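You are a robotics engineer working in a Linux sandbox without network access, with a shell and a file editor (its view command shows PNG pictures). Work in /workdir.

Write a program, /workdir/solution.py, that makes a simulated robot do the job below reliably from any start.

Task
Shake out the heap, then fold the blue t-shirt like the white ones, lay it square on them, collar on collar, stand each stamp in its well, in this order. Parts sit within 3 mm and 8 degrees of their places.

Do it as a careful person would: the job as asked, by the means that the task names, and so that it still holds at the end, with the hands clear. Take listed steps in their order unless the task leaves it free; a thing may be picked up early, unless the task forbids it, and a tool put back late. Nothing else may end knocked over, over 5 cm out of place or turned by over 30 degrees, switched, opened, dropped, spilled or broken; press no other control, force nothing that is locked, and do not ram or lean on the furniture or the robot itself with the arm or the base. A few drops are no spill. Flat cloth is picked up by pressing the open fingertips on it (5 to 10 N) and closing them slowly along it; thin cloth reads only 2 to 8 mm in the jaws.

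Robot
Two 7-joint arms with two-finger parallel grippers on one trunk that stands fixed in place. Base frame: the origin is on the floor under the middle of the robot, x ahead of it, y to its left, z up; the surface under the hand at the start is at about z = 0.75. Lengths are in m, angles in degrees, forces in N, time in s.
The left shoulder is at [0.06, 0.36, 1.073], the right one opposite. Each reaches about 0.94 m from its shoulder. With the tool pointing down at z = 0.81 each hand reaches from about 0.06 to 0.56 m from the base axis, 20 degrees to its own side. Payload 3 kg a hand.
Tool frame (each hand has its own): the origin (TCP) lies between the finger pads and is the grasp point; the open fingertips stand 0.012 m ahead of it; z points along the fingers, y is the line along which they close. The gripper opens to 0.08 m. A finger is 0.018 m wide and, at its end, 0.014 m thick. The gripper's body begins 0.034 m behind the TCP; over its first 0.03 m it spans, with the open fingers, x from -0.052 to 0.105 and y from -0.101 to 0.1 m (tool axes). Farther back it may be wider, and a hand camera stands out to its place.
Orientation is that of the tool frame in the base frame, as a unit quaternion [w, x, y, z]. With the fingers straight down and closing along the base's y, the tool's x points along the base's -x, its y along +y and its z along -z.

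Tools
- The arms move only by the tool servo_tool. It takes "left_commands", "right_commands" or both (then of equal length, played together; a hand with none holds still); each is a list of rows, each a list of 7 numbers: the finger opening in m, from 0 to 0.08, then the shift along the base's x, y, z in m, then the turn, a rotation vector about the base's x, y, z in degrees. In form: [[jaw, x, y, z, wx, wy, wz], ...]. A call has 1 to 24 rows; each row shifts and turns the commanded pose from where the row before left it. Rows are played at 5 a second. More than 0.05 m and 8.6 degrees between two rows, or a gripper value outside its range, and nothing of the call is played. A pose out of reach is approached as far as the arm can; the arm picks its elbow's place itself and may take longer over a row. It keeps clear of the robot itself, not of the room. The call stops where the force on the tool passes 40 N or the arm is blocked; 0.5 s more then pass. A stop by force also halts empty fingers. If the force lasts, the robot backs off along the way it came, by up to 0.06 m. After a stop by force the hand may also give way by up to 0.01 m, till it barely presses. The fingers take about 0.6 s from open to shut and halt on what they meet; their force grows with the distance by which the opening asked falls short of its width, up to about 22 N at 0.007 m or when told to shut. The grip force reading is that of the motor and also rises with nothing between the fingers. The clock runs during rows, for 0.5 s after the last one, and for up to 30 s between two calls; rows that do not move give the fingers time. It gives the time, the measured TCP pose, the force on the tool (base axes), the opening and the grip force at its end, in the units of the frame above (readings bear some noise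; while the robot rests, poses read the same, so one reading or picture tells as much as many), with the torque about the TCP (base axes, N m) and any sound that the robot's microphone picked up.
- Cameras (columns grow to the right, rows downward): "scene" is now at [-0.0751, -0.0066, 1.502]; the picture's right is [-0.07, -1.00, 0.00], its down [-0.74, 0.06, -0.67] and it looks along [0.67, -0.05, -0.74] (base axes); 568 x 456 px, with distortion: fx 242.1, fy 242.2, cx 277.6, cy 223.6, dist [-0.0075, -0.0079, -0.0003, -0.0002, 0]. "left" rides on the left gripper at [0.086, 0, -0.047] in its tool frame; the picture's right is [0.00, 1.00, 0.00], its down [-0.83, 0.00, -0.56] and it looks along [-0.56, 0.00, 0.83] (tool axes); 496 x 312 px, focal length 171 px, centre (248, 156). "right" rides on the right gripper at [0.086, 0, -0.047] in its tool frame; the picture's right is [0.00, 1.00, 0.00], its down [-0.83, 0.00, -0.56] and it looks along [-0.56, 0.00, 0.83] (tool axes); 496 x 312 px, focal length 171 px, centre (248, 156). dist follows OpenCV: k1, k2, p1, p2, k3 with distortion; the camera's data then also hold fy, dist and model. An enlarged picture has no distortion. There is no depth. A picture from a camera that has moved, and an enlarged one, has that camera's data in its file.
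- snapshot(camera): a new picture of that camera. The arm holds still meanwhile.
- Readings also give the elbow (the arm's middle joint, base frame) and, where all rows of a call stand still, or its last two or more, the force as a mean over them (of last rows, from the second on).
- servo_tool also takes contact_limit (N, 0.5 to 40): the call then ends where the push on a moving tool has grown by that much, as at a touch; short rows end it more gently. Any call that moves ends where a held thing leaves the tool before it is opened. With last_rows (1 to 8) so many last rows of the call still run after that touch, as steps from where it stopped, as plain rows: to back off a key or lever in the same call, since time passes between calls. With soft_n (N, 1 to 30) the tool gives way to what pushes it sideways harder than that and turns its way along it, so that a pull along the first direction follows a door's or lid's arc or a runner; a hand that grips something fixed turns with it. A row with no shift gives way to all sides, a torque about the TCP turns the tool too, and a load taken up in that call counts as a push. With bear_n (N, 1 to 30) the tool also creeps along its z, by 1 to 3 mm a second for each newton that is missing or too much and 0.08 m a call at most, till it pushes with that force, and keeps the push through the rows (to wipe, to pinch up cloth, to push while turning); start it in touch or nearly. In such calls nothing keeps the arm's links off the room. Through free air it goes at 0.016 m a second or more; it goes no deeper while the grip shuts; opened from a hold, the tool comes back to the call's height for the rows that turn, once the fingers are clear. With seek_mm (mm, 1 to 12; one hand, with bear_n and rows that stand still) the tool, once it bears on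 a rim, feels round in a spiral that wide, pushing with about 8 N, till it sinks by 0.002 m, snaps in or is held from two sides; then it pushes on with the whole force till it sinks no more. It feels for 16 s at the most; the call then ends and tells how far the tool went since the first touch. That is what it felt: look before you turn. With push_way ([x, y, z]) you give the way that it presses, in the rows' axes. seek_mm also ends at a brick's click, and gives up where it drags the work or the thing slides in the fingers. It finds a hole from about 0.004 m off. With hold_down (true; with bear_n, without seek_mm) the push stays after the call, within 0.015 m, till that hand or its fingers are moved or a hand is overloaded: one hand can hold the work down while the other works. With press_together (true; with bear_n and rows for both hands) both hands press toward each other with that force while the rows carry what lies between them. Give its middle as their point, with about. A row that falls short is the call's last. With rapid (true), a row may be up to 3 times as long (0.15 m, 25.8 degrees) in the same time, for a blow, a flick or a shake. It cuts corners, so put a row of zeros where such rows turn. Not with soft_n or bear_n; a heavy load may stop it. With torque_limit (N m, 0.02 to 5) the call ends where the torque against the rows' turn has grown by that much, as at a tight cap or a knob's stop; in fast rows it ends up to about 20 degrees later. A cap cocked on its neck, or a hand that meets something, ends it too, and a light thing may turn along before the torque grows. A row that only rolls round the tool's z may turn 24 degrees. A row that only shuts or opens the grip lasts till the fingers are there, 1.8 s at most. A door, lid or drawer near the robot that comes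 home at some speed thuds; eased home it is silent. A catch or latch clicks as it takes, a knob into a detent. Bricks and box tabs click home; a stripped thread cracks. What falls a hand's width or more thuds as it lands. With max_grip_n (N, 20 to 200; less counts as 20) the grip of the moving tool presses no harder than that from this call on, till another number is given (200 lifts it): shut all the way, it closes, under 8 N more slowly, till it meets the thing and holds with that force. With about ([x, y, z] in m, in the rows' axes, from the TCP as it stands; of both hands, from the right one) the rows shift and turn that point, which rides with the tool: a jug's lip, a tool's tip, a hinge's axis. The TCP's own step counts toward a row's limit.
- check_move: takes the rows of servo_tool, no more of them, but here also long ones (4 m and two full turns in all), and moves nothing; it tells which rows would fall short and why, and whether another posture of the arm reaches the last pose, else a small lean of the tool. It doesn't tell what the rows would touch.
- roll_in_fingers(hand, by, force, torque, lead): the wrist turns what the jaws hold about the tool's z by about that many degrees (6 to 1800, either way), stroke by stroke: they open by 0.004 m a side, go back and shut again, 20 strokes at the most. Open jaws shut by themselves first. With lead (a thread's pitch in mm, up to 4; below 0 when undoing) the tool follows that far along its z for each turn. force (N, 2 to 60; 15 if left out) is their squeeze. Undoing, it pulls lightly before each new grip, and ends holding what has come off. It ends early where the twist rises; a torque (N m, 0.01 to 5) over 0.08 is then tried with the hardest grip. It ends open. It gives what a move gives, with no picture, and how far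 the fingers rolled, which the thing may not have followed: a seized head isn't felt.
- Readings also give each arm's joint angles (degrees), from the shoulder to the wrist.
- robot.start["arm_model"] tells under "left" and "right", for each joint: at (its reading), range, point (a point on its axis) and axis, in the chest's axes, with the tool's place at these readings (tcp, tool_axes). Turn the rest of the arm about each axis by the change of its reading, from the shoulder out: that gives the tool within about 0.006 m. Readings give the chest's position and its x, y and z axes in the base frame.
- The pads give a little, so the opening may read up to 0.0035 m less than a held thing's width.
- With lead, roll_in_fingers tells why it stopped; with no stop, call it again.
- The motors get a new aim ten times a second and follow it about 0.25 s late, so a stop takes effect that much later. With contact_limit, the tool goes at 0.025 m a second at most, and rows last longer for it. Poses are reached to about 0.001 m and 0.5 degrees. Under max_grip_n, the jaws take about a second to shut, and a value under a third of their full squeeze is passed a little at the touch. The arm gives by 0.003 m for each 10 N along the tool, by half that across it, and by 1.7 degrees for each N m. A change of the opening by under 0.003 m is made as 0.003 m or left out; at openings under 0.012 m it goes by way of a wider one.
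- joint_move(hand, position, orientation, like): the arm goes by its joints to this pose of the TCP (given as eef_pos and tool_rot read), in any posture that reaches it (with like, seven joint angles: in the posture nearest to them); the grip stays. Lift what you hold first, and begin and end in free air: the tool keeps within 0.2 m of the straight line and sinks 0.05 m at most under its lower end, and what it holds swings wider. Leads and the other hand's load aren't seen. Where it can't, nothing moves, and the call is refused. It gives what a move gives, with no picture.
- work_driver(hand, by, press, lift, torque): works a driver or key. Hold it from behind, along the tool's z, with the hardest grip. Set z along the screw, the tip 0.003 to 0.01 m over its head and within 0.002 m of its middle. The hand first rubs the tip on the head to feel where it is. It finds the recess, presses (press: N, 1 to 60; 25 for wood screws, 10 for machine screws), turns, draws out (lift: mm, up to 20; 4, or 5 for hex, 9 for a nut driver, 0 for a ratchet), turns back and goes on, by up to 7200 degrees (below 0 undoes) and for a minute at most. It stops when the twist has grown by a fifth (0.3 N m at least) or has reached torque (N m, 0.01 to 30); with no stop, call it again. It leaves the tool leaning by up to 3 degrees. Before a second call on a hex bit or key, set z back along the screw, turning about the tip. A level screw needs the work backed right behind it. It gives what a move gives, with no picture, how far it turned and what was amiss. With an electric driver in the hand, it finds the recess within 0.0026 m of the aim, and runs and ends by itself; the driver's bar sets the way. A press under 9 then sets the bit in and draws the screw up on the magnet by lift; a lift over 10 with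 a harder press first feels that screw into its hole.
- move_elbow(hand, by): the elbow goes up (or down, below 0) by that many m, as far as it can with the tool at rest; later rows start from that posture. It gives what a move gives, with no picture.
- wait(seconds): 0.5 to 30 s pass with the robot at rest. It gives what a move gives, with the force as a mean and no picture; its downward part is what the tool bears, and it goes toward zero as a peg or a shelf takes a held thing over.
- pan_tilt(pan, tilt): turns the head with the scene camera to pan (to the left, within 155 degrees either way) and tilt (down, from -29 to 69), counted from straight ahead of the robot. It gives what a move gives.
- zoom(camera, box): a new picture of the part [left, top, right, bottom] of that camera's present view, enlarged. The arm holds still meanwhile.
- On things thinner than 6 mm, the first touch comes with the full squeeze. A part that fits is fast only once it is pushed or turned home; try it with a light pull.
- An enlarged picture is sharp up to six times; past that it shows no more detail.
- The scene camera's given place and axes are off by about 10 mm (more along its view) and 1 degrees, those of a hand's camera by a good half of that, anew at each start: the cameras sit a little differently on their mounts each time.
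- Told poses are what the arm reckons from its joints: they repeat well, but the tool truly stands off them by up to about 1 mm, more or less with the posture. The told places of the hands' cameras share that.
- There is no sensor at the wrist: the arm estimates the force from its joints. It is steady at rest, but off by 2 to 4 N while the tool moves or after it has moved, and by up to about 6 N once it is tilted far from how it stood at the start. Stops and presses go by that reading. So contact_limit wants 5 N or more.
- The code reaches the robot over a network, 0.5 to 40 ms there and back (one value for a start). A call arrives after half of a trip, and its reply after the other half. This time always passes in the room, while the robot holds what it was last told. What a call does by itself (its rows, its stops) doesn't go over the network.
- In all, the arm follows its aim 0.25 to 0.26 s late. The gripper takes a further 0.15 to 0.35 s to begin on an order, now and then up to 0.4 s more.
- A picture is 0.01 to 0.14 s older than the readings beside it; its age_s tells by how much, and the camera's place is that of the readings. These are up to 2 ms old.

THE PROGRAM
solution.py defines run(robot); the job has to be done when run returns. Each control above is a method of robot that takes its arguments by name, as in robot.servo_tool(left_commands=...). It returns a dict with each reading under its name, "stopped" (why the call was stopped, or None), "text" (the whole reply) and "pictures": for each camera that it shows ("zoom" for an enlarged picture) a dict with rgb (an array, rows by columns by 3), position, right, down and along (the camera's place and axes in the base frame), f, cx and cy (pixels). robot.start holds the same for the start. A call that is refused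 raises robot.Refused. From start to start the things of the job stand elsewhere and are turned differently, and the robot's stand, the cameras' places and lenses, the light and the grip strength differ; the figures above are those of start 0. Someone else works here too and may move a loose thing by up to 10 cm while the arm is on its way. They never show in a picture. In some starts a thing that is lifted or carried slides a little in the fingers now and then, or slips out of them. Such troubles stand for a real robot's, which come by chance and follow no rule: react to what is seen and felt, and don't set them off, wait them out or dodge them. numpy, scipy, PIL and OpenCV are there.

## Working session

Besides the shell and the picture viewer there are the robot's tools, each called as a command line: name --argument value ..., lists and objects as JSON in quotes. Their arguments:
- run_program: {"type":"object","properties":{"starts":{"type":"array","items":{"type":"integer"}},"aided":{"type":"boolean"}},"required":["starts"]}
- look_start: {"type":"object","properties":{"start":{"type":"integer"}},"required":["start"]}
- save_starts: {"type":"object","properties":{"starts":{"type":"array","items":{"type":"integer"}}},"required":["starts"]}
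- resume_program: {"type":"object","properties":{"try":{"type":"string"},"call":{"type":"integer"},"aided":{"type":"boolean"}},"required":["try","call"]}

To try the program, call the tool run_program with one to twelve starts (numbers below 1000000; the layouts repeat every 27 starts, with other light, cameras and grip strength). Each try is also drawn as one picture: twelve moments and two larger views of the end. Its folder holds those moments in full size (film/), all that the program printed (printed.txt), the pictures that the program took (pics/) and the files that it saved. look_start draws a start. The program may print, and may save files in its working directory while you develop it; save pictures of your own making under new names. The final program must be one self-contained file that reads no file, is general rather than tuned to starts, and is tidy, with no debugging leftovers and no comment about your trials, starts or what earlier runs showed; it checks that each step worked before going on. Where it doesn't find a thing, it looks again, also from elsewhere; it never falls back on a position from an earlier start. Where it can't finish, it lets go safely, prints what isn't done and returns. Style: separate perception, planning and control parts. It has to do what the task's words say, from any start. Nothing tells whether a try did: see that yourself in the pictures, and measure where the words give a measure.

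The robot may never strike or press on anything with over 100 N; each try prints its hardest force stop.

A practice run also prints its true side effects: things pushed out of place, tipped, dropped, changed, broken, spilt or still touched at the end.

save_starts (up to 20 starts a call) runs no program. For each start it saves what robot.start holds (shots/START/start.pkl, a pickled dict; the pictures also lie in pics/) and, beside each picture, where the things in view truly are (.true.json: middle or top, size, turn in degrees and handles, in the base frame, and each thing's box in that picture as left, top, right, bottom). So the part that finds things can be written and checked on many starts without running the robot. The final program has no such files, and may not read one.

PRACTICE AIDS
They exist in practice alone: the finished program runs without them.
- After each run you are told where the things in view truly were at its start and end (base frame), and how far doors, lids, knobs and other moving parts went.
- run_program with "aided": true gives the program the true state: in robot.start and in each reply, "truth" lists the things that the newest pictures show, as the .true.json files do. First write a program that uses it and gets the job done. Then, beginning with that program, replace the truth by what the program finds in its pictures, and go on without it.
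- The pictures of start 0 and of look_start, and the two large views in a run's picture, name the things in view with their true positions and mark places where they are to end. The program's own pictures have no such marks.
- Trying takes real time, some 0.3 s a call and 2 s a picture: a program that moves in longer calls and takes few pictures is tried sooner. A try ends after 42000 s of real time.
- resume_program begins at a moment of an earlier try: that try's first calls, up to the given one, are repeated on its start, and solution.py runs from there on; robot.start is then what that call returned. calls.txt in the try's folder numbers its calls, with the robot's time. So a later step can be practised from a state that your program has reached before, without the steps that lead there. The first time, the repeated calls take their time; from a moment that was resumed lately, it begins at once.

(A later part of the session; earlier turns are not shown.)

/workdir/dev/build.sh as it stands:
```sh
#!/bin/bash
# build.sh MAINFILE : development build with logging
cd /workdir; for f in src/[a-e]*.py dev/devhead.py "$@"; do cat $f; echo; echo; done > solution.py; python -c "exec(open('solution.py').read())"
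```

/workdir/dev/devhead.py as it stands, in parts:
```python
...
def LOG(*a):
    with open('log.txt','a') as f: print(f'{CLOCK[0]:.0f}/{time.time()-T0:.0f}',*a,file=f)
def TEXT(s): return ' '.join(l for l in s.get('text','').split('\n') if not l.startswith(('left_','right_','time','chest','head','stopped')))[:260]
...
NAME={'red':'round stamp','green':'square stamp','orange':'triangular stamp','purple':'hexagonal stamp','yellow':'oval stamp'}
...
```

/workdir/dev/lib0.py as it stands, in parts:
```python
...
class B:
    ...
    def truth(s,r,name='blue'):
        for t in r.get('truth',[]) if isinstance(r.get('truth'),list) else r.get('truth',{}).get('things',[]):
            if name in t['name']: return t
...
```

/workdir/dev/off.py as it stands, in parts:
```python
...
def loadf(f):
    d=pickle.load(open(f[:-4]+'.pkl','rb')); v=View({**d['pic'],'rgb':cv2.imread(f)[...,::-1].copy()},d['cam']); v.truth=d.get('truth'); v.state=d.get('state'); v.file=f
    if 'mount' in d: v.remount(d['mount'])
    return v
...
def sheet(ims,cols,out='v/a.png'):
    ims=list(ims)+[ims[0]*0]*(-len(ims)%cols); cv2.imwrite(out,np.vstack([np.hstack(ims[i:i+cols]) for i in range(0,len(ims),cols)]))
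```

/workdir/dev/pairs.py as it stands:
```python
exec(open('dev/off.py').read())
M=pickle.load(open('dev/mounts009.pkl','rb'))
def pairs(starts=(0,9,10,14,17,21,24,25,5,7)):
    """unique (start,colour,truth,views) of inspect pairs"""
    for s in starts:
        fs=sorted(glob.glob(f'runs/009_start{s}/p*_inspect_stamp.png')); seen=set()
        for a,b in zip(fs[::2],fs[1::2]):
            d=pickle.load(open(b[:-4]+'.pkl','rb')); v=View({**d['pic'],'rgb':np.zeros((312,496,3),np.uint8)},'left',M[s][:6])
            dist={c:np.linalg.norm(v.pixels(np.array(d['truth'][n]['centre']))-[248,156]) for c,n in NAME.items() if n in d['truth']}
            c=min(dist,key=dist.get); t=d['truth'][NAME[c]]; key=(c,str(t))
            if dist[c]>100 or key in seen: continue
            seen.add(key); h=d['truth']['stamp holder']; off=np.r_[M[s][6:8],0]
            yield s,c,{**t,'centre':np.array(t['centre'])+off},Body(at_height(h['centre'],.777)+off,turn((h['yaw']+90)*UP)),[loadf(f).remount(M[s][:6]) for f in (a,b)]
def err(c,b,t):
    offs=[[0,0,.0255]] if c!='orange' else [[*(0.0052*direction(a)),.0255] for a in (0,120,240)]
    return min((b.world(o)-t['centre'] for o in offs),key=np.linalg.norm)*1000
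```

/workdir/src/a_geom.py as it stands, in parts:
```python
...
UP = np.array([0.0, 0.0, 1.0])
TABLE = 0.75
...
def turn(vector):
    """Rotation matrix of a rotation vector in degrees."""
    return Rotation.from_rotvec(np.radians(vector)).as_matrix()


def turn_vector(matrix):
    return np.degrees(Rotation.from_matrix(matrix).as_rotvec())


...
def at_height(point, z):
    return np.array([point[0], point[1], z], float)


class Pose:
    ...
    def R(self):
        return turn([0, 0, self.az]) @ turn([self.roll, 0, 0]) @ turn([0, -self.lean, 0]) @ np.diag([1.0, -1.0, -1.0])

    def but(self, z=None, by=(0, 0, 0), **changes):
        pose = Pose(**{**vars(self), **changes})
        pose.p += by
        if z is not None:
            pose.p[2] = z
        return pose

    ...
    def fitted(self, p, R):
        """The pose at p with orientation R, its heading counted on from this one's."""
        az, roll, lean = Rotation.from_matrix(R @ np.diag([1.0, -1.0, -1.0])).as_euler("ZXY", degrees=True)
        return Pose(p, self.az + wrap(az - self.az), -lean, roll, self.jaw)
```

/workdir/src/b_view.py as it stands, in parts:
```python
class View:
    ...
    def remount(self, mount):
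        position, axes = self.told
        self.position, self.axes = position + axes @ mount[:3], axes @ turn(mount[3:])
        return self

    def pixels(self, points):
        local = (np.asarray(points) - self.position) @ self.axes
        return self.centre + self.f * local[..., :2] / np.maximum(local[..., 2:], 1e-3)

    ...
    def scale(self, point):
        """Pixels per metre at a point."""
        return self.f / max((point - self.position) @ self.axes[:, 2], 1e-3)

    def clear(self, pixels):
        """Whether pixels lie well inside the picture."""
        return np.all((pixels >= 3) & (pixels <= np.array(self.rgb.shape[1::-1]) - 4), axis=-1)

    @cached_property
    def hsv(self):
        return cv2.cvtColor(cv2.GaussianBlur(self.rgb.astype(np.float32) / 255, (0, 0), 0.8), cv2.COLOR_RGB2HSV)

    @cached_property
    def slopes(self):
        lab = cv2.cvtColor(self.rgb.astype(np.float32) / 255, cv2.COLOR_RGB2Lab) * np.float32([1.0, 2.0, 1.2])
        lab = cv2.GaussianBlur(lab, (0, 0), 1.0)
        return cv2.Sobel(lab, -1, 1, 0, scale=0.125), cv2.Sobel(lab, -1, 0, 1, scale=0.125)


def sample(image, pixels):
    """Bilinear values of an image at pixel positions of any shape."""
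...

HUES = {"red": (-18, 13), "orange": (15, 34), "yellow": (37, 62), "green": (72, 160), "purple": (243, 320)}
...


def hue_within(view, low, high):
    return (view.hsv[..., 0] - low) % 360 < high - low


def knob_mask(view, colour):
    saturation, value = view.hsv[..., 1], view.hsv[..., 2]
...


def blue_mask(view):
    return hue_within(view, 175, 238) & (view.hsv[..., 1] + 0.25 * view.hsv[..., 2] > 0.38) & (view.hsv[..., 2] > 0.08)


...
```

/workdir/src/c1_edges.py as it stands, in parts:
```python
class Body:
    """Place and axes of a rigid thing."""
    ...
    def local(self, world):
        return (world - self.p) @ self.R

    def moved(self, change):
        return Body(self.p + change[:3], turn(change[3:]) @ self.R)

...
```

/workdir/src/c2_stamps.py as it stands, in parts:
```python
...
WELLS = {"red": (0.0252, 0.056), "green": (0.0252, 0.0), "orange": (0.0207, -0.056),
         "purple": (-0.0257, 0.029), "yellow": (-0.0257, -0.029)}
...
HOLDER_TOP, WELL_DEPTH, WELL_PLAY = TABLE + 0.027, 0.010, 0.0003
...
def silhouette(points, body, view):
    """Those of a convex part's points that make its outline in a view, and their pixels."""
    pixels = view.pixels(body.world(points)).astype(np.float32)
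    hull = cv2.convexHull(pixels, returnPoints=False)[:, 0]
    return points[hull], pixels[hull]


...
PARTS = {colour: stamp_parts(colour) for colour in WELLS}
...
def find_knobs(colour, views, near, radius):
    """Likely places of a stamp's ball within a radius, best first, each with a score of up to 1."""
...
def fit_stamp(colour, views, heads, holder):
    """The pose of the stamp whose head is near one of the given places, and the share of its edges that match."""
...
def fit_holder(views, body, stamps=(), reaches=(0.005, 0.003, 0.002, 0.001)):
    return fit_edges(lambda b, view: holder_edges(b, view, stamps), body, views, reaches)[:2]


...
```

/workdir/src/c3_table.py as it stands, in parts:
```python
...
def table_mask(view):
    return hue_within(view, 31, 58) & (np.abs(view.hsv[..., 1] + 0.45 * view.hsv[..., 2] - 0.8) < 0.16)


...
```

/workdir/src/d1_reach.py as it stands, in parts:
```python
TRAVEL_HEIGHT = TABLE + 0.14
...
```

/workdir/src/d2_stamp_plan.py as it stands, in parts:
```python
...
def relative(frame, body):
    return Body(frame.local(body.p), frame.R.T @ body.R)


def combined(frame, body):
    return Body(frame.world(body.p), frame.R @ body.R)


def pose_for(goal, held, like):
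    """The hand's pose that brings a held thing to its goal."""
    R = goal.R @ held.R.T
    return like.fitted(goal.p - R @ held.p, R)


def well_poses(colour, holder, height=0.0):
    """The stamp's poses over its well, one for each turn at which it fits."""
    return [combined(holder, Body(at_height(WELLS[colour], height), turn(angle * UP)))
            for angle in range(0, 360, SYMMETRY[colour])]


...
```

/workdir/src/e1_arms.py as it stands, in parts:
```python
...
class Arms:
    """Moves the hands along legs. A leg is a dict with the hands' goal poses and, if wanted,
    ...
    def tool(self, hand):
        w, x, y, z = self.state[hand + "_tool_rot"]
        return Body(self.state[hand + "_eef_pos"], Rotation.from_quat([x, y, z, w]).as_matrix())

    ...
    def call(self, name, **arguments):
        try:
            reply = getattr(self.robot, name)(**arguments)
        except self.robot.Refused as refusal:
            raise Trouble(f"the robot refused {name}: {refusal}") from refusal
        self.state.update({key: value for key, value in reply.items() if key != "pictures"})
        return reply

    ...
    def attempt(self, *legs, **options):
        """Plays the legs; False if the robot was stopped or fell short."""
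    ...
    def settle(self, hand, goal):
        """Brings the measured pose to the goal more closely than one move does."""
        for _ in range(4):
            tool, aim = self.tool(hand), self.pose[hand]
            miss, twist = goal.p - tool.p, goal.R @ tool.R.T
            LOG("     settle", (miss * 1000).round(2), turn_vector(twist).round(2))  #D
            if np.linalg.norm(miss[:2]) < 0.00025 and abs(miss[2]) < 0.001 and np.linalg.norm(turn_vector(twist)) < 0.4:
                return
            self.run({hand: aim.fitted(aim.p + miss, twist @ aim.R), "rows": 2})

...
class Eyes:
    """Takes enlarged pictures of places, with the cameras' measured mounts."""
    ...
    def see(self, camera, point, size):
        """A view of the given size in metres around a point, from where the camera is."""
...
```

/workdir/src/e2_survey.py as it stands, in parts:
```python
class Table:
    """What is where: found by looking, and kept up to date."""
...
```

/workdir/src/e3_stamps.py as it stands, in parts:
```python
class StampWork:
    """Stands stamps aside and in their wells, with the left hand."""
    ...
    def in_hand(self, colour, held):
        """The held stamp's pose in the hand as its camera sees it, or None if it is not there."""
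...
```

View /workdir/v/a.png

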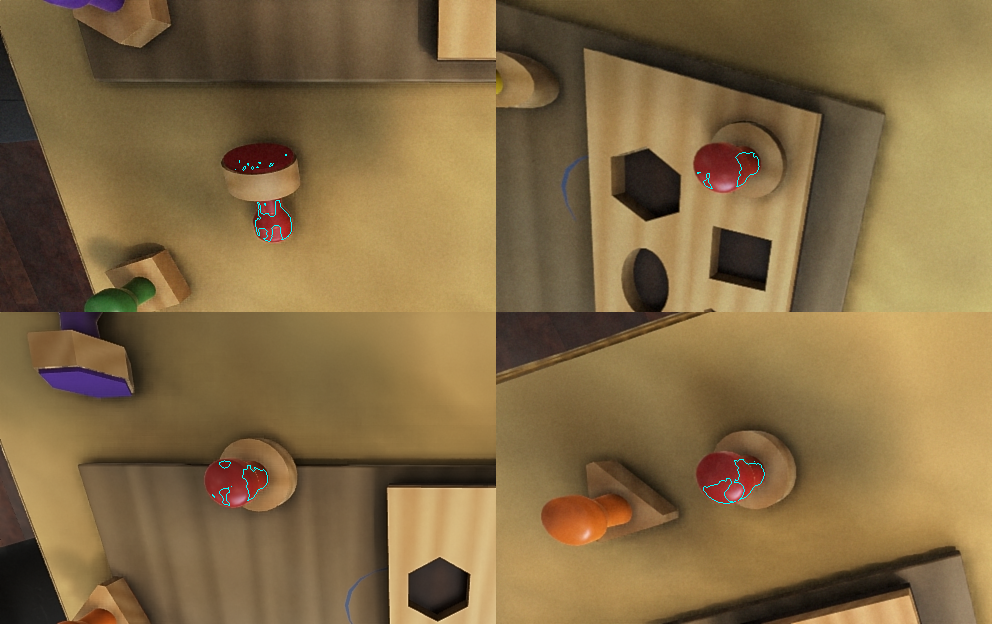

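```bash
cd /workdir && python - <<'E'
s=open('src/b_view.py').read()
old=s[s.index('def knob_mask'):s.index('def blue_mask')]
s=s.replace(old,'''def knob_mask(view, colour):
    saturation, value = view.hsv[..., 1], view.hsv[..., 2]
    weight, least = VIVID[colour]
    vivid = (saturation + weight * value > least) & (value > 0.12)
    return ndimage.binary_fill_holes(hue_within(view, *HUES[colour]) & vivid).astype(np.uint8)


''')
s=s.replace('"purple": (243, 320)}\n','"purple": (243, 320)}\nVIVID = {"red": (0.5, 0.62), "orange": (0.45, 0.98), "yellow": (0.45, 0.98), "green": (0.0, 0.28), "purple": (0.0, 0.28)}\n')
open('src/b_view.py','w').write(s)
E
cat > dev/g7.py <<'E'
exec(open('dev/pairs.py').read())
S={}
for s,c,t,H,vs in pairs((0,4,9,10,14,17,21,24,25,5,7)):
    hs=[ball for ball,_ in find_knobs(c,vs,t['centre'],0.05)]
    if not hs: continue
    b,sh=fit_stamp(c,vs,hs,H)
    if sh<.6: continue
    for v in vs:
        m=np.zeros(v.rgb.shape[:2],np.uint8); L=list(zip(PARTS[c],(1,0,1,1)))
        for p,k in L if b.local(v.position)[2]>.008 else L[::-1]: cv2.fillConvexPoly(m,silhouette(p,b,v)[1].round().astype(np.int32),k)
        pos=v.hsv[cv2.erode(m,np.ones((3,3)))>0]; neg=v.hsv[(cv2.dilate(m,np.ones((5,5)))==0)&(cv2.dilate(m,np.ones((121,121)))>0)]
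        d=S.setdefault(c,{}).setdefault(s,[[],[]]); d[0].append(pos[::5]); d[1].append(neg[::5])
for c in S:
    D=[(np.vstack(p),np.vstack(n)) for p,n in S[c].values()]
    def iou(x):
        f=lambda h:(((h[:,0]-x[0])%360<x[1]-x[0])&(h[:,1]+x[2]*(h[:,2]-.6)>x[3])&(h[:,2]>.12)).sum()
        return np.array([f(p)/(len(p)+f(n)) for p,n in D])
    x=np.array([*HUES[c],VIVID[c][0],VIVID[c][1]-.6*VIVID[c][0]]); print(c,iou(x).round(2)); sc=lambda x:np.log(iou(x)+.01).mean(); best=sc(x)
    for st in [2]*6+[1]*6+[.5]*4:
        for d in np.diag([2,2,.05,.015])*st:
            for y in (x+d,x-d):
                if sc(y)>best+1e-4: x,best=y,sc(y)
    print('  ',x[:3],x[3]+.6*x[2],iou(x).round(2))
E
time python dev/g7.py
```

```text
red [0.94 0.92 0.95 0.95 0.93 0.96 0.94 0.97 0.96 0.96 0.95]
   [-38.    25.     0.95] 0.95 [0.99 0.97 1.   1.   1.   1.   1.   1.   1.   0.97 0.99]
green [0.91 0.87 0.9  0.95 0.8  0.95 0.92 0.92 0.95 0.79 0.92]
   [ 52.  184.    0.3] 0.34 [0.99 0.93 0.98 0.98 0.97 0.99 0.99 0.99 1.   0.92 0.99]
orange [0.77 0.75 0.88 0.86 0.74 0.92 0.91 0.92 0.89 0.78 0.87]
   [15.  40.   0.4] 0.9425 [0.8  0.8  0.89 0.87 0.8  0.91 0.91 0.92 0.89 0.84 0.87]
purple [0.95 0.89 0.94 0.96 0.83 0.95 0.93 0.94 0.94 0.78 0.95]
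   [233.   360.     0.25] 0.28 [0.99 0.95 0.99 1.   0.98 0.99 1.   1.   1.   0.98 0.99]
yellow [0.75 0.76 0.85 0.86 0.7  0.91 0.9  0.87 0.88 0.76 0.89]
   [36.    62.     0.375] 0.8749999999999999 [0.86 0.84 0.9  0.91 0.7  0.95 0.93 0.92 0.94 0.73 0.97]
real	1m30.546s
user	1m30.308s
sys	0m0.584s
```

```bash
cd /workdir && python - <<'E'
import re
s=open('src/b_view.py').read()
s=re.sub(r'HUES = .*\nVIVID = .*\n','''HUES = {"red": (-25, 14), "orange": (15, 36), "yellow": (37, 62), "green": (64, 168), "purple": (243, 330)}
VIVID = {"red": (0.9, 0.9), "orange": (0.4, 0.94), "yellow": (0.375, 0.885), "green": (0.3, 0.35), "purple": (0.25, 0.3)}
''',s)
open('src/b_view.py','w').write(s)
E
cat > dev/b1.py <<'E'
def run(robot):
    try:
        arms=Arms(robot)
        def T(tag):
            t=[t for t in arms.state.get('truth') or [] if t['name']=='triangular stamp']
            LOG(tag,arms.state['time_s'],t and (t[0]['centre'],t[0]['yaw'],t[0]['tilt']),arms.state['left_eef_pos'],arms.state['left_width'],arms.state['left_finger_force'],TEXT(arms.state)[:100])
        T('start'); g=arms.pose['left'].but(jaw=0); over=g.but(by=.04*UP); put=g.but(p=[.714,.02,.811],az=g.az-10)
        carry=[{'left':p,'spin':12} for p in (over,over.but(z=TRAVEL_HEIGHT),put.but(z=TRAVEL_HEIGHT),put.but(by=.02*UP))]
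        arms.attempt({'left':g},*carry); T('after')
        for i in range(3): arms.call('snapshot',camera='scene'); T('snap'); arms.call('wait',seconds=0.5); T('wait')
    except Exception: LOG(traceback.format_exc())
E
dev/build.sh dev/b1.py
```

```text
(no output)
```

resume_program --try "009_start9" --call 303 --aided true

```text
start 9: the program ran to its end; ended at 232 s after 7 calls; force stops 0; side effects: stamp triangular on the floor; picture: runs/010_start9/film.png
truly, at the start (base frame, m): blue t-shirt middle [0.645, -0.288, 0.782], its own corners (two of the hem, then the upper outer ends) [[0.73, -0.273, 0.752], [0.654, -0.293, 0.751], [0.597, -0.19, 0.751], [0.702, -0.362, 0.751]], the middle of its top edge [0.556, -0.261, 0.752], 20% lying open; stamp holder middle [0.696, 0.076, 0.768], turned -90.0 degrees; round stamp middle [0.551, -0.078, 0.765], turned 3.0 degrees; square stamp middle [0.47, -0.13, 0.775], turned 107.0 degrees; triangular stamp middle [0.55, 0.075, 0.784], turned -80.0 degrees; hexagonal stamp middle [0.5, 0.015, 0.784], turned 89.0 degrees; oval stamp middle [0.572, 0.144, 0.784], turned 83.0 degrees; stamp board middle [0.626, 0.076, 0.754], turned -90.0 degrees; folded white t-shirt middle [0.613, -0.533, 0.781], turned -68.0 degrees; folded white t-shirt middle [0.615, -0.54, 0.76], turned -71.0 degrees
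truly, at the end (base frame, m): blue t-shirt middle [0.645, -0.288, 0.782], its own corners (two of the hem, then the upper outer ends) [[0.73, -0.273, 0.752], [0.654, -0.293, 0.751], [0.597, -0.19, 0.751], [0.702, -0.362, 0.751]], the middle of its top edge [0.556, -0.261, 0.752], 20% lying open; stamp holder middle [0.695, 0.076, 0.768], turned -90.0 degrees; round stamp middle [0.72, 0.132, 0.792], turned -31.0 degrees; square stamp middle [0.72, 0.076, 0.792], turned 90.0 degrees; triangular stamp middle [0.131, -0.132, 0.055], turned 20.0 degrees; hexagonal stamp middle [0.62, 0.241, 0.776], turned 91.0 degrees; oval stamp middle [0.572, 0.144, 0.784], turned 83.0 degrees; stamp board middle [0.626, 0.076, 0.754], turned -90.0 degrees; folded white t-shirt middle [0.613, -0.533, 0.781], turned -68.0 degrees; folded white t-shirt middle [0.615, -0.54, 0.76], turned -71.0 degrees
```

```bash
cd /workdir && cut -c1-260 runs/010_start9/log.txt
```

```text
0/890 start 226.5 ([0.55, 0.075, 0.784], -80.0, 0) [0.5436, 0.0735, 0.7917] 0.0355 0.0 left joints allow a turn about the tool's z of: [130.0, -280.0]
0/900    !! ['left'] stopped in row 6 (left hand): the held thing left the tool; the commanded pose is now the measured one [array([-0.092,  0.029,  0.06 ])] left joints allow a turn about the tool's z of: [110.0, -280.0]
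0/900 after 228.7 ([0.353, 0.024, 0.616], 12.0, 112) [0.622, 0.0491, 0.8915] 0.0 34.8 left joints allow a turn about the tool's z of: [110.0, -280.0]
0/901 snap 228.7 ([0.342, 0.016, 0.556], -3.0, 122) [0.622, 0.0491, 0.8915] 0.0 34.8 taken
0/906 wait 229.7 ([0.132, -0.133, 0.055], 20.0, 95) [0.622, 0.0491, 0.8911] 0.0 34.8 heard: thud
0/908 snap 229.7 ([0.132, -0.133, 0.055], 20.0, 95) [0.622, 0.0491, 0.8911] 0.0 34.8 taken
0/914 wait 230.8 ([0.132, -0.132, 0.055], 20.0, 95) [0.622, 0.0491, 0.891] 0.0 34.4 
0/915 snap 230.8 ([0.132, -0.132, 0.055], 20.0, 95) [0.622, 0.0491, 0.891] 0.0 34.4 taken
0/921 wait 231.9 ([0.131, -0.132, 0.055], 20.0, 95) [0.622, 0.0491, 0.8911] 0.0 34.6 
```

```bash
cd /workdir && cat > dev/b1.py <<'E'
def run(robot):
    try:
        arms=Arms(robot)
        def T(tag):
            t=[t for t in arms.state.get('truth') or [] if t['name']=='triangular stamp']
            LOG(tag,arms.state['time_s'],t and (((np.array(t[0]['centre'])-arms.state['left_eef_pos'])*1000).round(),t[0]['yaw'],t[0]['tilt']),arms.state['left_eef_pos'],arms.state['left_width'],arms.state['left_finger_force'])
        T('start'); g=arms.pose['left'].but(p=[.545,.074,.799]); arms.run({'left':g}); g=g.but(jaw=0); over=g.but(by=.04*UP); put=g.but(p=[.714,.02,.819],az=g.az-10)
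        carry=[{'left':p,'spin':12} for p in (over,over.but(z=TRAVEL_HEIGHT+.005),put.but(z=TRAVEL_HEIGHT+.005),put.but(by=.02*UP))]
        arms.attempt({'left':g},*carry); T('after')
        for i in range(2): arms.call('wait',seconds=0.5); T('wait')
    except Exception: LOG(traceback.format_exc())
E
dev/build.sh dev/b1.py
```

```text
(no output)
```

resume_program --try "009_start9" --call 303 --aided true

```text
start 9: the program ran to its end; ended at 232 s after 4 calls; force stops 0; side effects: stamp triangular is still touched; picture: runs/011_start9/film.png
truly, at the start (base frame, m): blue t-shirt middle [0.645, -0.288, 0.782], its own corners (two of the hem, then the upper outer ends) [[0.73, -0.273, 0.752], [0.654, -0.293, 0.751], [0.597, -0.19, 0.751], [0.702, -0.362, 0.751]], the middle of its top edge [0.556, -0.261, 0.752], 20% lying open; stamp holder middle [0.696, 0.076, 0.768], turned -90.0 degrees; round stamp middle [0.551, -0.078, 0.765], turned 3.0 degrees; square stamp middle [0.47, -0.13, 0.775], turned 107.0 degrees; triangular stamp middle [0.55, 0.075, 0.784], turned -80.0 degrees; hexagonal stamp middle [0.5, 0.015, 0.784], turned 89.0 degrees; oval stamp middle [0.572, 0.144, 0.784], turned 83.0 degrees; stamp board middle [0.626, 0.076, 0.754], turned -90.0 degrees; folded white t-shirt middle [0.613, -0.533, 0.781], turned -68.0 degrees; folded white t-shirt middle [0.615, -0.54, 0.76], turned -71.0 degrees
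truly, at the end (base frame, m): blue t-shirt middle [0.645, -0.288, 0.782], its own corners (two of the hem, then the upper outer ends) [[0.73, -0.273, 0.752], [0.654, -0.293, 0.751], [0.597, -0.19, 0.751], [0.702, -0.362, 0.751]], the middle of its top edge [0.556, -0.261, 0.752], 20% lying open; stamp holder middle [0.695, 0.076, 0.768], turned -90.0 degrees; round stamp middle [0.72, 0.132, 0.792], turned -31.0 degrees; square stamp middle [0.72, 0.076, 0.792], turned 90.0 degrees; triangular stamp middle [0.718, 0.021, 0.825], turned -90.0 degrees; hexagonal stamp middle [0.62, 0.241, 0.776], turned 91.0 degrees; oval stamp middle [0.572, 0.144, 0.784], turned 83.0 degrees; stamp board middle [0.626, 0.076, 0.754], turned -90.0 degrees; folded white t-shirt middle [0.613, -0.533, 0.781], turned -68.0 degrees; folded white t-shirt middle [0.615, -0.54, 0.76], turned -71.0 degrees
```

```bash
cd /workdir && cut -c1-200 runs/011_start9/log.txt
```

```text
0/8 start 226.5 (array([ 6.,  2., -8.]), -80.0, 0) [0.5436, 0.0735, 0.7917] 0.0355 0.0
0/33 after 230.0 (array([  4.,   1., -15.]), -90.0, 1) [0.7147, 0.0205, 0.8397] 0.0192 44.7
0/40 wait 231.0 (array([  3.,   1., -15.]), -90.0, 1) [0.7146, 0.0205, 0.8396] 0.0192 45.1
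0/47 wait 232.1 (array([  3.,   1., -15.]), -90.0, 1) [0.7146, 0.0205, 0.8396] 0.0192 45.0
```

```bash
cd /workdir; cat > dev/b1.py <<'E'
def run(robot):
    try:
        arms=Arms(robot); eyes=Eyes(arms); table=Table(arms,eyes); W=StampWork(table)
        eyes.mounts['left']=np.array([.0023657,-.0022536,-.0077282,-0.121,0.1058,0.0023]); table.holder=Body([.694,.076,.777],np.eye(3)); c='orange'
        def T(tag):
            t={t['name']:t for t in arms.state.get('truth') or []}; s=t['triangular stamp']; h=t['stamp holder']
            LOG(tag,arms.state['time_s'],s['centre'],s['yaw'],s['tilt'],h['centre'],h['yaw'],arms.state['left_eef_pos'],arms.state['left_width'],arms.state['left_finger_force'],str(arms.state['stopped'])[:150],TEXT(arms.state)[:200].split('left joints')[0])
        g=arms.pose['left'].but(p=[.545,.074,.799]); arms.run({'left':g}); held=relative(arms.tool('left'),Body([.544,.074,.759],turn(10*UP)))
        g=g.but(jaw=0); put=g.but(p=[.714,.02,.829],az=g.az-10)
        arms.run({'left':g},{'left':g.but(z=.87),'step':.03},{'left':put.but(z=.87),'step':.03},{'left':put,'step':.03},max_grip_n=25)
        others=[well_poses(k,table.holder,-WELL_DEPTH)[0] for k in ('red','green')]
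        for off in (None,(0,0,0),(1.5,0,0),(0,1.5,0),(-1.5,0,0),(1,-1,2),(0,0,0)):
            held=W.in_hand(c,held); stamp=combined(arms.tool('left'),held)
            holder,share=fit_holder([eyes.see('left',table.holder.p,.2)],table.holder,[stamp]+others); table.holder=holder
            LOG('holder',holder.p.round(4),turn_vector(holder.R).round(1),round(share,2))
            goal=max(well_poses(c,holder,.003),key=lambda p:np.trace(p.R.T@stamp.R))
            if off: goal=goal.moved(np.array([off[0]/1000,off[1]/1000,0,0,0,off[2]]))
            arms.settle('left',pose_for(goal,held,arms.pose['left']))
            if off is None: continue
            above=arms.pose['left']; D=lambda:((holder.local(combined(arms.tool('left'),held).p)-at_height(WELLS[c],0))*1000).round(1)
            arms.attempt({'left':above.but(by=-.012*UP),'step':.002},contact_limit=6); T(f'DOWN {off} {D()}')
            if D()[2]>-7:
                arms.attempt({'left':arms.pose['left'],'rows':2},bear_n=6,seek_mm=3); T(f'SEEK {D()}')
                t=arms.tool('left'); arms.pose['left']=arms.pose['left'].fitted(t.p,t.R)
            arms.attempt({'left':arms.pose['left'].but(z=above.p[2]),'rows':3}); T(f'UP {D()}')
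    except Exception: LOG(traceback.format_exc())
E
sed -i 's/for _ in range(4):\n            tool, aim/X/; s/np.linalg.norm(miss\[:2\]) < 0.00025/np.linalg.norm(miss[:2]) < 0.0005/; s/turn_vector(twist)) < 0.4/turn_vector(twist)) < 0.6/' src/e1_arms.py; dev/build.sh dev/b1.py
```

```text
(no output)
```

resume_program --try "009_start9" --call 303 --aided true

```text
start 9: the program ran to its end; ended at 271 s after 40 calls; force stops 0; side effects: stamp triangular is still touched; picture: runs/012_start9/film.png
truly, at the start (base frame, m): blue t-shirt middle [0.645, -0.288, 0.782], its own corners (two of the hem, then the upper outer ends) [[0.73, -0.273, 0.752], [0.654, -0.293, 0.751], [0.597, -0.19, 0.751], [0.702, -0.362, 0.751]], the middle of its top edge [0.556, -0.261, 0.752], 20% lying open; stamp holder middle [0.696, 0.076, 0.768], turned -90.0 degrees; round stamp middle [0.551, -0.078, 0.765], turned 3.0 degrees; square stamp middle [0.47, -0.13, 0.775], turned 107.0 degrees; triangular stamp middle [0.55, 0.075, 0.784], turned -80.0 degrees; hexagonal stamp middle [0.5, 0.015, 0.784], turned 89.0 degrees; oval stamp middle [0.572, 0.144, 0.784], turned 83.0 degrees; stamp board middle [0.626, 0.076, 0.754], turned -90.0 degrees; folded white t-shirt middle [0.613, -0.533, 0.781], turned -68.0 degrees; folded white t-shirt middle [0.615, -0.54, 0.76], turned -71.0 degrees
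truly, at the end (base frame, m): blue t-shirt middle [0.645, -0.288, 0.782], its own corners (two of the hem, then the upper outer ends) [[0.73, -0.273, 0.752], [0.654, -0.293, 0.751], [0.597, -0.19, 0.751], [0.702, -0.362, 0.751]], the middle of its top edge [0.556, -0.261, 0.752], 20% lying open; stamp holder middle [0.69, 0.077, 0.768], turned -91.0 degrees; round stamp middle [0.716, 0.133, 0.792], turned -31.0 degrees; square stamp middle [0.715, 0.077, 0.792], turned 89.0 degrees; triangular stamp middle [0.725, 0.023, 0.816], turned -89.0 degrees; hexagonal stamp middle [0.62, 0.241, 0.776], turned 91.0 degrees; oval stamp middle [0.568, 0.146, 0.784], turned 83.0 degrees; stamp board middle [0.622, 0.078, 0.754], turned -90.0 degrees; folded white t-shirt middle [0.613, -0.533, 0.781], turned -68.0 degrees; folded white t-shirt middle [0.615, -0.54, 0.76], turned -71.0 degrees
```

```bash
cd /workdir && grep -v '!!' runs/012_start9/log.txt | cut -c1-400
```

```text
231/42     in hand 0.85 [ 0.52 -0.29 -0.11] [-0.   0.4  0.2]
231/44 holder [0.6943 0.0757 0.7775] [ 0.1  0.1 -0.4] 0.94
231/44      settle [ 1.77 -0.55 -9.06] [-0.    0.45  0.28]
231/52      settle [-0.13  0.25 -0.16] [ 0.02  0.33 -0.31]
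232/53     in hand 0.81 [ 0.1  -0.19 -0.31] [0.1 0.4 0.1]
232/55 holder [0.6944 0.0761 0.7774] [ 0.1  0.1 -0.4] 0.92
232/55      settle [ 0.1   0.48 -0.58] [-0.16  0.66 -0.28]
232/61      settle [ 0.5  -0.32  0.22] [-0.09 -0.36  0.32]
232/69      settle [-0.7   0.18  0.02] [ 0.03  0.23 -0.26]
232/75      settle [ 0.4  -0.22  0.52] [-0.09 -0.37 -0.25]
232/88 DOWN (0, 0, 0) [-1.2 -0.3 -9.2] 237.3 [0.72, 0.019, 0.793] -90.0 1 [0.695, 0.076, 0.768] -90.0 [0.7152, 0.0197, 0.8077] 0.0195 22.0 None 
232/96 UP [-1.  -0.1  2.9] 238.5 [0.72, 0.02, 0.805] -90.0 1 [0.695, 0.076, 0.768] -90.0 [0.7155, 0.0199, 0.8198] 0.0195 22.2 None 
238/97     in hand 0.86 [ 1.47  0.63 -0.04] [-0.4  2.2 -0. ]
238/98 holder [0.6939 0.0755 0.7773] [ 0.1  0.2 -0.5] 0.92
238/98      settle [ 1.66 -0.05 -0.1 ] [-0.43  1.9  -0.4 ]
238/105      settle [-0.04 -0.45  0.1 ] [0.21 0.28 0.07]
238/118 DOWN (1.5, 0, 0) [ 2.   0.3 -8.5] 241.3 [0.722, 0.02, 0.793] -91.0 1 [0.695, 0.076, 0.768] -90.0 [0.7174, 0.0203, 0.8082] 0.0195 22.2 None 
238/125 UP [1.7 0.4 3.2] 242.4 [0.721, 0.02, 0.805] -91.0 1 [0.695, 0.076, 0.768] -90.0 [0.7172, 0.0204, 0.8199] 0.0195 21.6 None 
242/126     in hand 0.87 [-0.17  0.08  0.3 ] [ 0.1 -0.3  0.1]
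242/128 holder [0.694  0.0756 0.7771] [ 0.1  0.3 -0.4] 0.94
242/128      settle [-1.42  1.21 -0.12] [0.17 0.07 0.18]
242/134      settle [-0.32  0.11 -0.22] [0.16 0.19 0.29]
242/148 DOWN (0, 1.5, 0) [ 0.3  0.7 -8.7] 245.2 [0.72, 0.02, 0.793] -91.0 0 [0.695, 0.076, 0.768] -90.0 [0.716, 0.0209, 0.8081] 0.0195 22.1 None 
242/156 UP [0.2 0.7 2.8] 246.4 [0.72, 0.021, 0.805] -91.0 0 [0.695, 0.076, 0.768] -90.0 [0.7159, 0.0209, 0.8196] 0.0195 21.9 None 
246/157     in hand 0.87 [ 0.57 -0.03 -0.28] [-0.3  0.6  0.2]
246/158 holder [0.694  0.0761 0.7772] [ 0.1  0.2 -0.5] 0.92
246/158      settle [-1.78 -0.6   0.06] [0.23 0.67 0.4 ]
246/164      settle [-0.08 -0.7   0.66] [ 0.13 -0.18 -0.16]
246/170      settle [ 0.02  0.4  -0.44] [-0.47 -0.05 -0.04]
246/182 DOWN (-1.5, 0, 0) [-0.9  0.4 -0.4] 250.0 [0.718, 0.02, 0.802] -90.0 4 [0.695, 0.076, 0.768] -90.0 [0.7147, 0.0204, 0.8163] 0.0195 21.9 stopped in row 5 (left hand): the force on the tool changed by as much as was asked; the commanded pose now lies on the row's line, as far along as th 
246/283 SEEK [ 1.9 -0.1 -7.5] 262.0 [0.718, 0.02, 0.797] -92.0 21 [0.69, 0.077, 0.768] -91.0 [0.7176, 0.0197, 0.8091] 0.0198 24.2 stopped in row 2 (left hand): it sank and bears again, or is held from two sides; the commanded pose is now the measured one 
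246/292 UP [ 2.4 -0.3  3.4] 263.2 [0.718, 0.02, 0.808] -92.0 21 [0.69, 0.077, 0.768] -91.0 [0.7182, 0.0194, 0.82] 0.0198 23.6 None 
263/293     in hand 0.5 [ 3.29 -3.95 -2.88] [5.5 4.8 1.1]
263/293     in hand 0.57 [-5.47 -3.61  7.47] [ 5.7 -0.1  0.2]
263/295 holder [0.6952 0.0774 0.7783] [-0.2  2.4 -0.6] 0.72
263/295      settle [6.25 4.78 7.33] [-6.3  -0.21  2.31]
263/302      settle [-0.15 -0.72 -0.67] [-0.32 -0.11 -0.07]
263/308      settle [0.55 0.18 0.53] [ 0.16 -0.13 -0.1 ]
263/319      settle [ 0.15 -0.12 -0.47] [ 0.18  0.34 -0.13]
263/331 DOWN (1, -1, 2) [ 1.4 -1.1 -7.6] 268.8 [0.724, 0.023, 0.804] -89.0 22 [0.69, 0.077, 0.768] -91.0 [0.7241, 0.0242, 0.8167] 0.0198 24.0 None 
263/343 UP [ 1.4 -1.1  4. ] 270.7 [0.725, 0.023, 0.816] -89.0 22 [0.69, 0.077, 0.768] -91.0 [0.7246, 0.0242, 0.8283] 0.0198 23.8 None 
271/345     in hand 0.52 [-1.15 -2.2   0.53] [ 3.  -1.9 -3.5]
271/345     in hand 0.48 [-1.96 -2.89  4.67] [ 3.7  4.2 -1. ]
271/345     in hand 0.42 [-1.22 -3.6   7.52] [ 4.4 -2.3 -4.4]
271/345 Traceback (most recent call last):
  File "solution.py", line 1210, in run
    held=W.in_hand(c,held); stamp=combined(arms.tool('left'),held)
                                  ~~~~~~~~^^^^^^^^^^^^^^^^^^^^^^^^
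  File "solution.py", line 706, in combined
    return Body(frame.world(body.p), frame.R @ body.R)
                            ^^^^^^
AttributeError: 'NoneType' object has no attribute 'p'
```

```bash
cd /workdir; cat > dev/g8.py <<'E'
exec(open('dev/off.py').read())
ims=[]
for s in (5,9,16,21):
    v=loadf(sorted(glob.glob(f'runs/009_start{s}/p*_stand_aside.png'))[0]); b=np.array(v.truth['stamp board']['centre']); b[2]=.75
    X,Y=np.meshgrid(np.arange(.3,-.25,-.0015),np.arange(.35,-.1,-.0015),indexing='ij'); px=v.pixels(b+np.stack([X,Y,0*X],-1))
    im=sample(v.rgb,px)[...,::-1].copy(); m=sample(table_mask(v).astype(np.uint8),px); cv2.drawContours(im,cv2.findContours(m,1,1)[0],-1,(255,255,0),1)
    for y in (.15,.2,.25): cv2.line(im,(int((.35-y)/.0015),0),(int((.35-y)/.0015),20),(0,0,255),2)
    ims.append(im); print(s,sample(v.hsv,v.pixels(b+[[0,.16,0],[.1,.16,0],[-.1,.16,0]])))
sheet(ims,4)
E
python dev/g8.py
```

```text
5 [[34.6956  0.6173  0.9399]
 [34.9398  0.6138  0.964 ]
 [33.4451  0.6238  0.7716]]
9 [[37.9259  0.5274  0.6933]
 [38.0532  0.5043  0.7086]
 [37.6772  0.5216  0.6671]]
16 [[33.9414  0.4396  0.8927]
 [41.849   0.41    0.91  ]
 [37.2216  0.4927  0.8371]]
21 [[38.0316  0.5219  0.7167]
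 [38.2079  0.5188  0.7107]
 [37.4821  0.5238  0.6959]]
```

View /workdir/v/a.png

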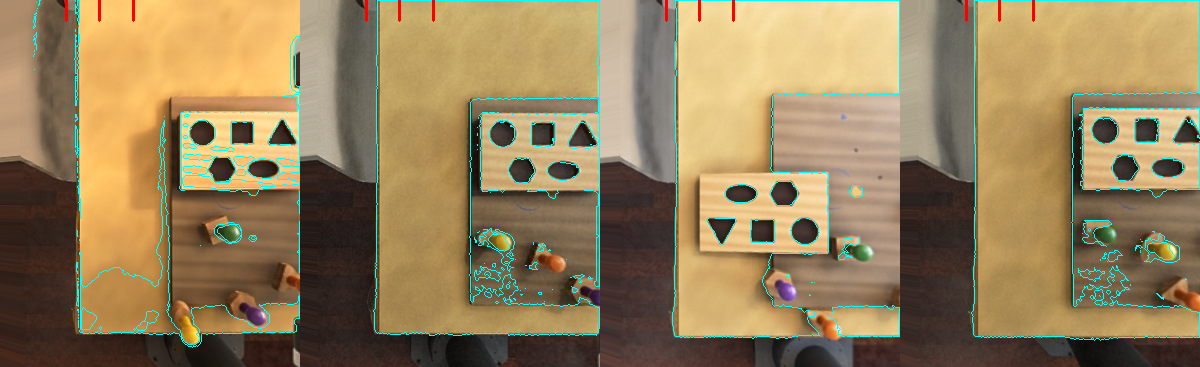

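```bash
cd /workdir && python - <<'E'
s=open('src/b_view.py').read()
s=s.replace('''    @cached_property
    def slopes''','''    @cached_property
    def standing_out(self):
        """Where the colour differs from that of the surroundings."""
        window = int(np.clip(0.07 * self.f / (self.position[2] - TABLE), 5, 201)) | 1
        around = cv2.cvtColor(cv2.medianBlur(self.rgb, window).astype(np.float32) / 255, cv2.COLOR_RGB2HSV)
        return np.hypot((self.hsv[..., 0] - around[..., 0]) / 4, (self.hsv[..., 1] - around[..., 1]) / 0.1) > 1

    @cached_property
    def slopes''')
s=s.replace("vivid = (saturation + weight * value > least) & (value > 0.12)","vivid = (saturation + weight * value > least) & (value > 0.12) & view.standing_out")
open('src/b_view.py','w').write(s)
s=open('src/c3_table.py').read()
s=s.replace("return hue_within(view, 31, 58) & (np.abs(view.hsv[..., 1] + 0.45 * view.hsv[..., 2] - 0.8) < 0.16)","return hue_within(view, 28, 62) & (view.hsv[..., 1] + 0.45 * view.hsv[..., 2] > 0.64)")
open('src/c3_table.py','w').write(s)
E
cat > dev/g9.py <<'E'
exec(open('dev/pairs.py').read())
import time; t0=time.time(); n=0; SH=[]
for s,c,t,H,vs in pairs((0,9,10,14,17,21,24,25,5,7)):
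    hs=[ball for ball,_ in find_knobs(c,vs,t['centre'],0.12)]; n+=1
    if not hs: print(s,c,'none',t['tilt'],vs[0].file[-22:-18]); continue
    b,sh=fit_stamp(c,vs,hs,H); e=err(c,b,t); SH.append(sh)
    if sh<.62 or np.abs(e).max()>2.2 or abs(b.tilt-t['tilt'])>3: print(s,c,round(sh,2),e.round(1),round(b.tilt),t['tilt'],vs[0].file[-22:-18])
print(n,(time.time()-t0)/n,np.percentile(SH,[5,25,50]))
for s in (0,9,10,14,17,21,24,25,5,7):
    vs=[loadf(f).remount(M[s][:6]) for f in sorted(glob.glob(f'runs/009_start{s}/p*_clear_the_way.png'))]; out=[]
    for c in WELLS:
        t=np.array(vs[1].truth[NAME[c]]['centre']); k=find_knobs(c,vs,np.array(vs[1].truth['stamp board']['centre'])-[.04,0,0],.32)
        out.append(c[:3]+':'+','.join(f'{np.linalg.norm((p-t)[:2])*1000:.0f}/{sc:.1f}' for p,sc in k))
    print(s,*out)
E
python dev/g9.py
```

```text
14 orange 0.0 [  0.3  -4.9 -26.9] 5 19 p149
14 orange 0.0 [ -1.3  -7.3 -28.4] 5 21 p170
5 green 0.6 [ 0.9 -1.4  0.8] 1 0 p083
5 orange 0.6 [-0.2 -0.3  1.7] 3 0 p117
7 green 0.95 [ 0.7 -0.5  2.3] 0 0 p018
7 green 0.78 [ 0.3 -0.3  2.2] 0 0 p211
147 0.7664785612197149 [0.6982 0.902  0.9457]
0 red:3/0.9,10/0.6,6/0.5 gre:3/1.0,4/0.6,6/0.5 ora:7/0.7,7/0.5,12/0.4 pur:17/0.8,24/0.8,8/0.5 yel:2/0.9,5/0.6,6/0.5
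9 red:25/0.7,19/0.7,17/0.7 gre:2/0.8,12/0.5,17/0.5 ora:3/0.7,7/0.7,2/0.4 pur:2/0.9,7/0.6,5/0.5 yel:1/0.9,8/0.5,7/0.5
10 red:25/0.8,18/0.7,16/0.6 gre:3/0.8,8/0.7,11/0.6 ora:4/0.7,4/0.5,3/0.4 pur:2/1.0,9/0.5,7/0.5 yel:2/0.9,10/0.5,4/0.5
14 red:3/0.8,10/0.6,5/0.5 gre:2/1.0,6/0.6,6/0.5 ora:28/0.7,16/0.7,35/0.4 pur:1/0.9,3/0.6,6/0.5 yel:20/0.6,23/0.6,9/0.5
17 red:1/0.9,9/0.5,7/0.5 gre:14/0.9,24/0.7,33/0.5 ora:4/0.7,8/0.6,14/0.4 pur:22/0.7,27/0.6,33/0.4 yel:11/0.7,27/0.5,3/0.5
21 red:4/0.8,16/0.4,5/0.4 gre:1/1.0,6/0.5,8/0.5 ora:3/0.7,8/0.7,5/0.5 pur:5/0.8,17/0.4,28/0.4 yel:3/0.7,6/0.6,3/0.5
24 red:4/0.8,5/0.6,9/0.5 gre:23/0.6,29/0.6,54/0.4 ora:7/0.6,6/0.6,5/0.6 pur:2/1.0,5/0.6,4/0.5 yel:15/0.7,6/0.5,27/0.4
25 red:1/0.9,11/0.5,10/0.4 gre:1/0.9,6/0.5,9/0.4 ora:5/0.7,7/0.6,16/0.4 pur:1/1.0,6/0.5,8/0.5 yel:25/0.4,31/0.3,25/0.3
5 red:25/0.7,21/0.7,16/0.6 gre:1/1.0,6/0.6,5/0.5 ora:7/0.8,4/0.7,159/0.5 pur:2/0.9,4/0.6,9/0.5 yel:5/0.9,11/0.6,16/0.5
7 red:1/0.9,7/0.6,8/0.5 gre:0/0.9,5/0.5,8/0.5 ora:5/0.7,11/0.5,4/0.4 pur:26/0.8,15/0.8,19/0.6 yel:23/0.6,28/0.5,32/0.4
```

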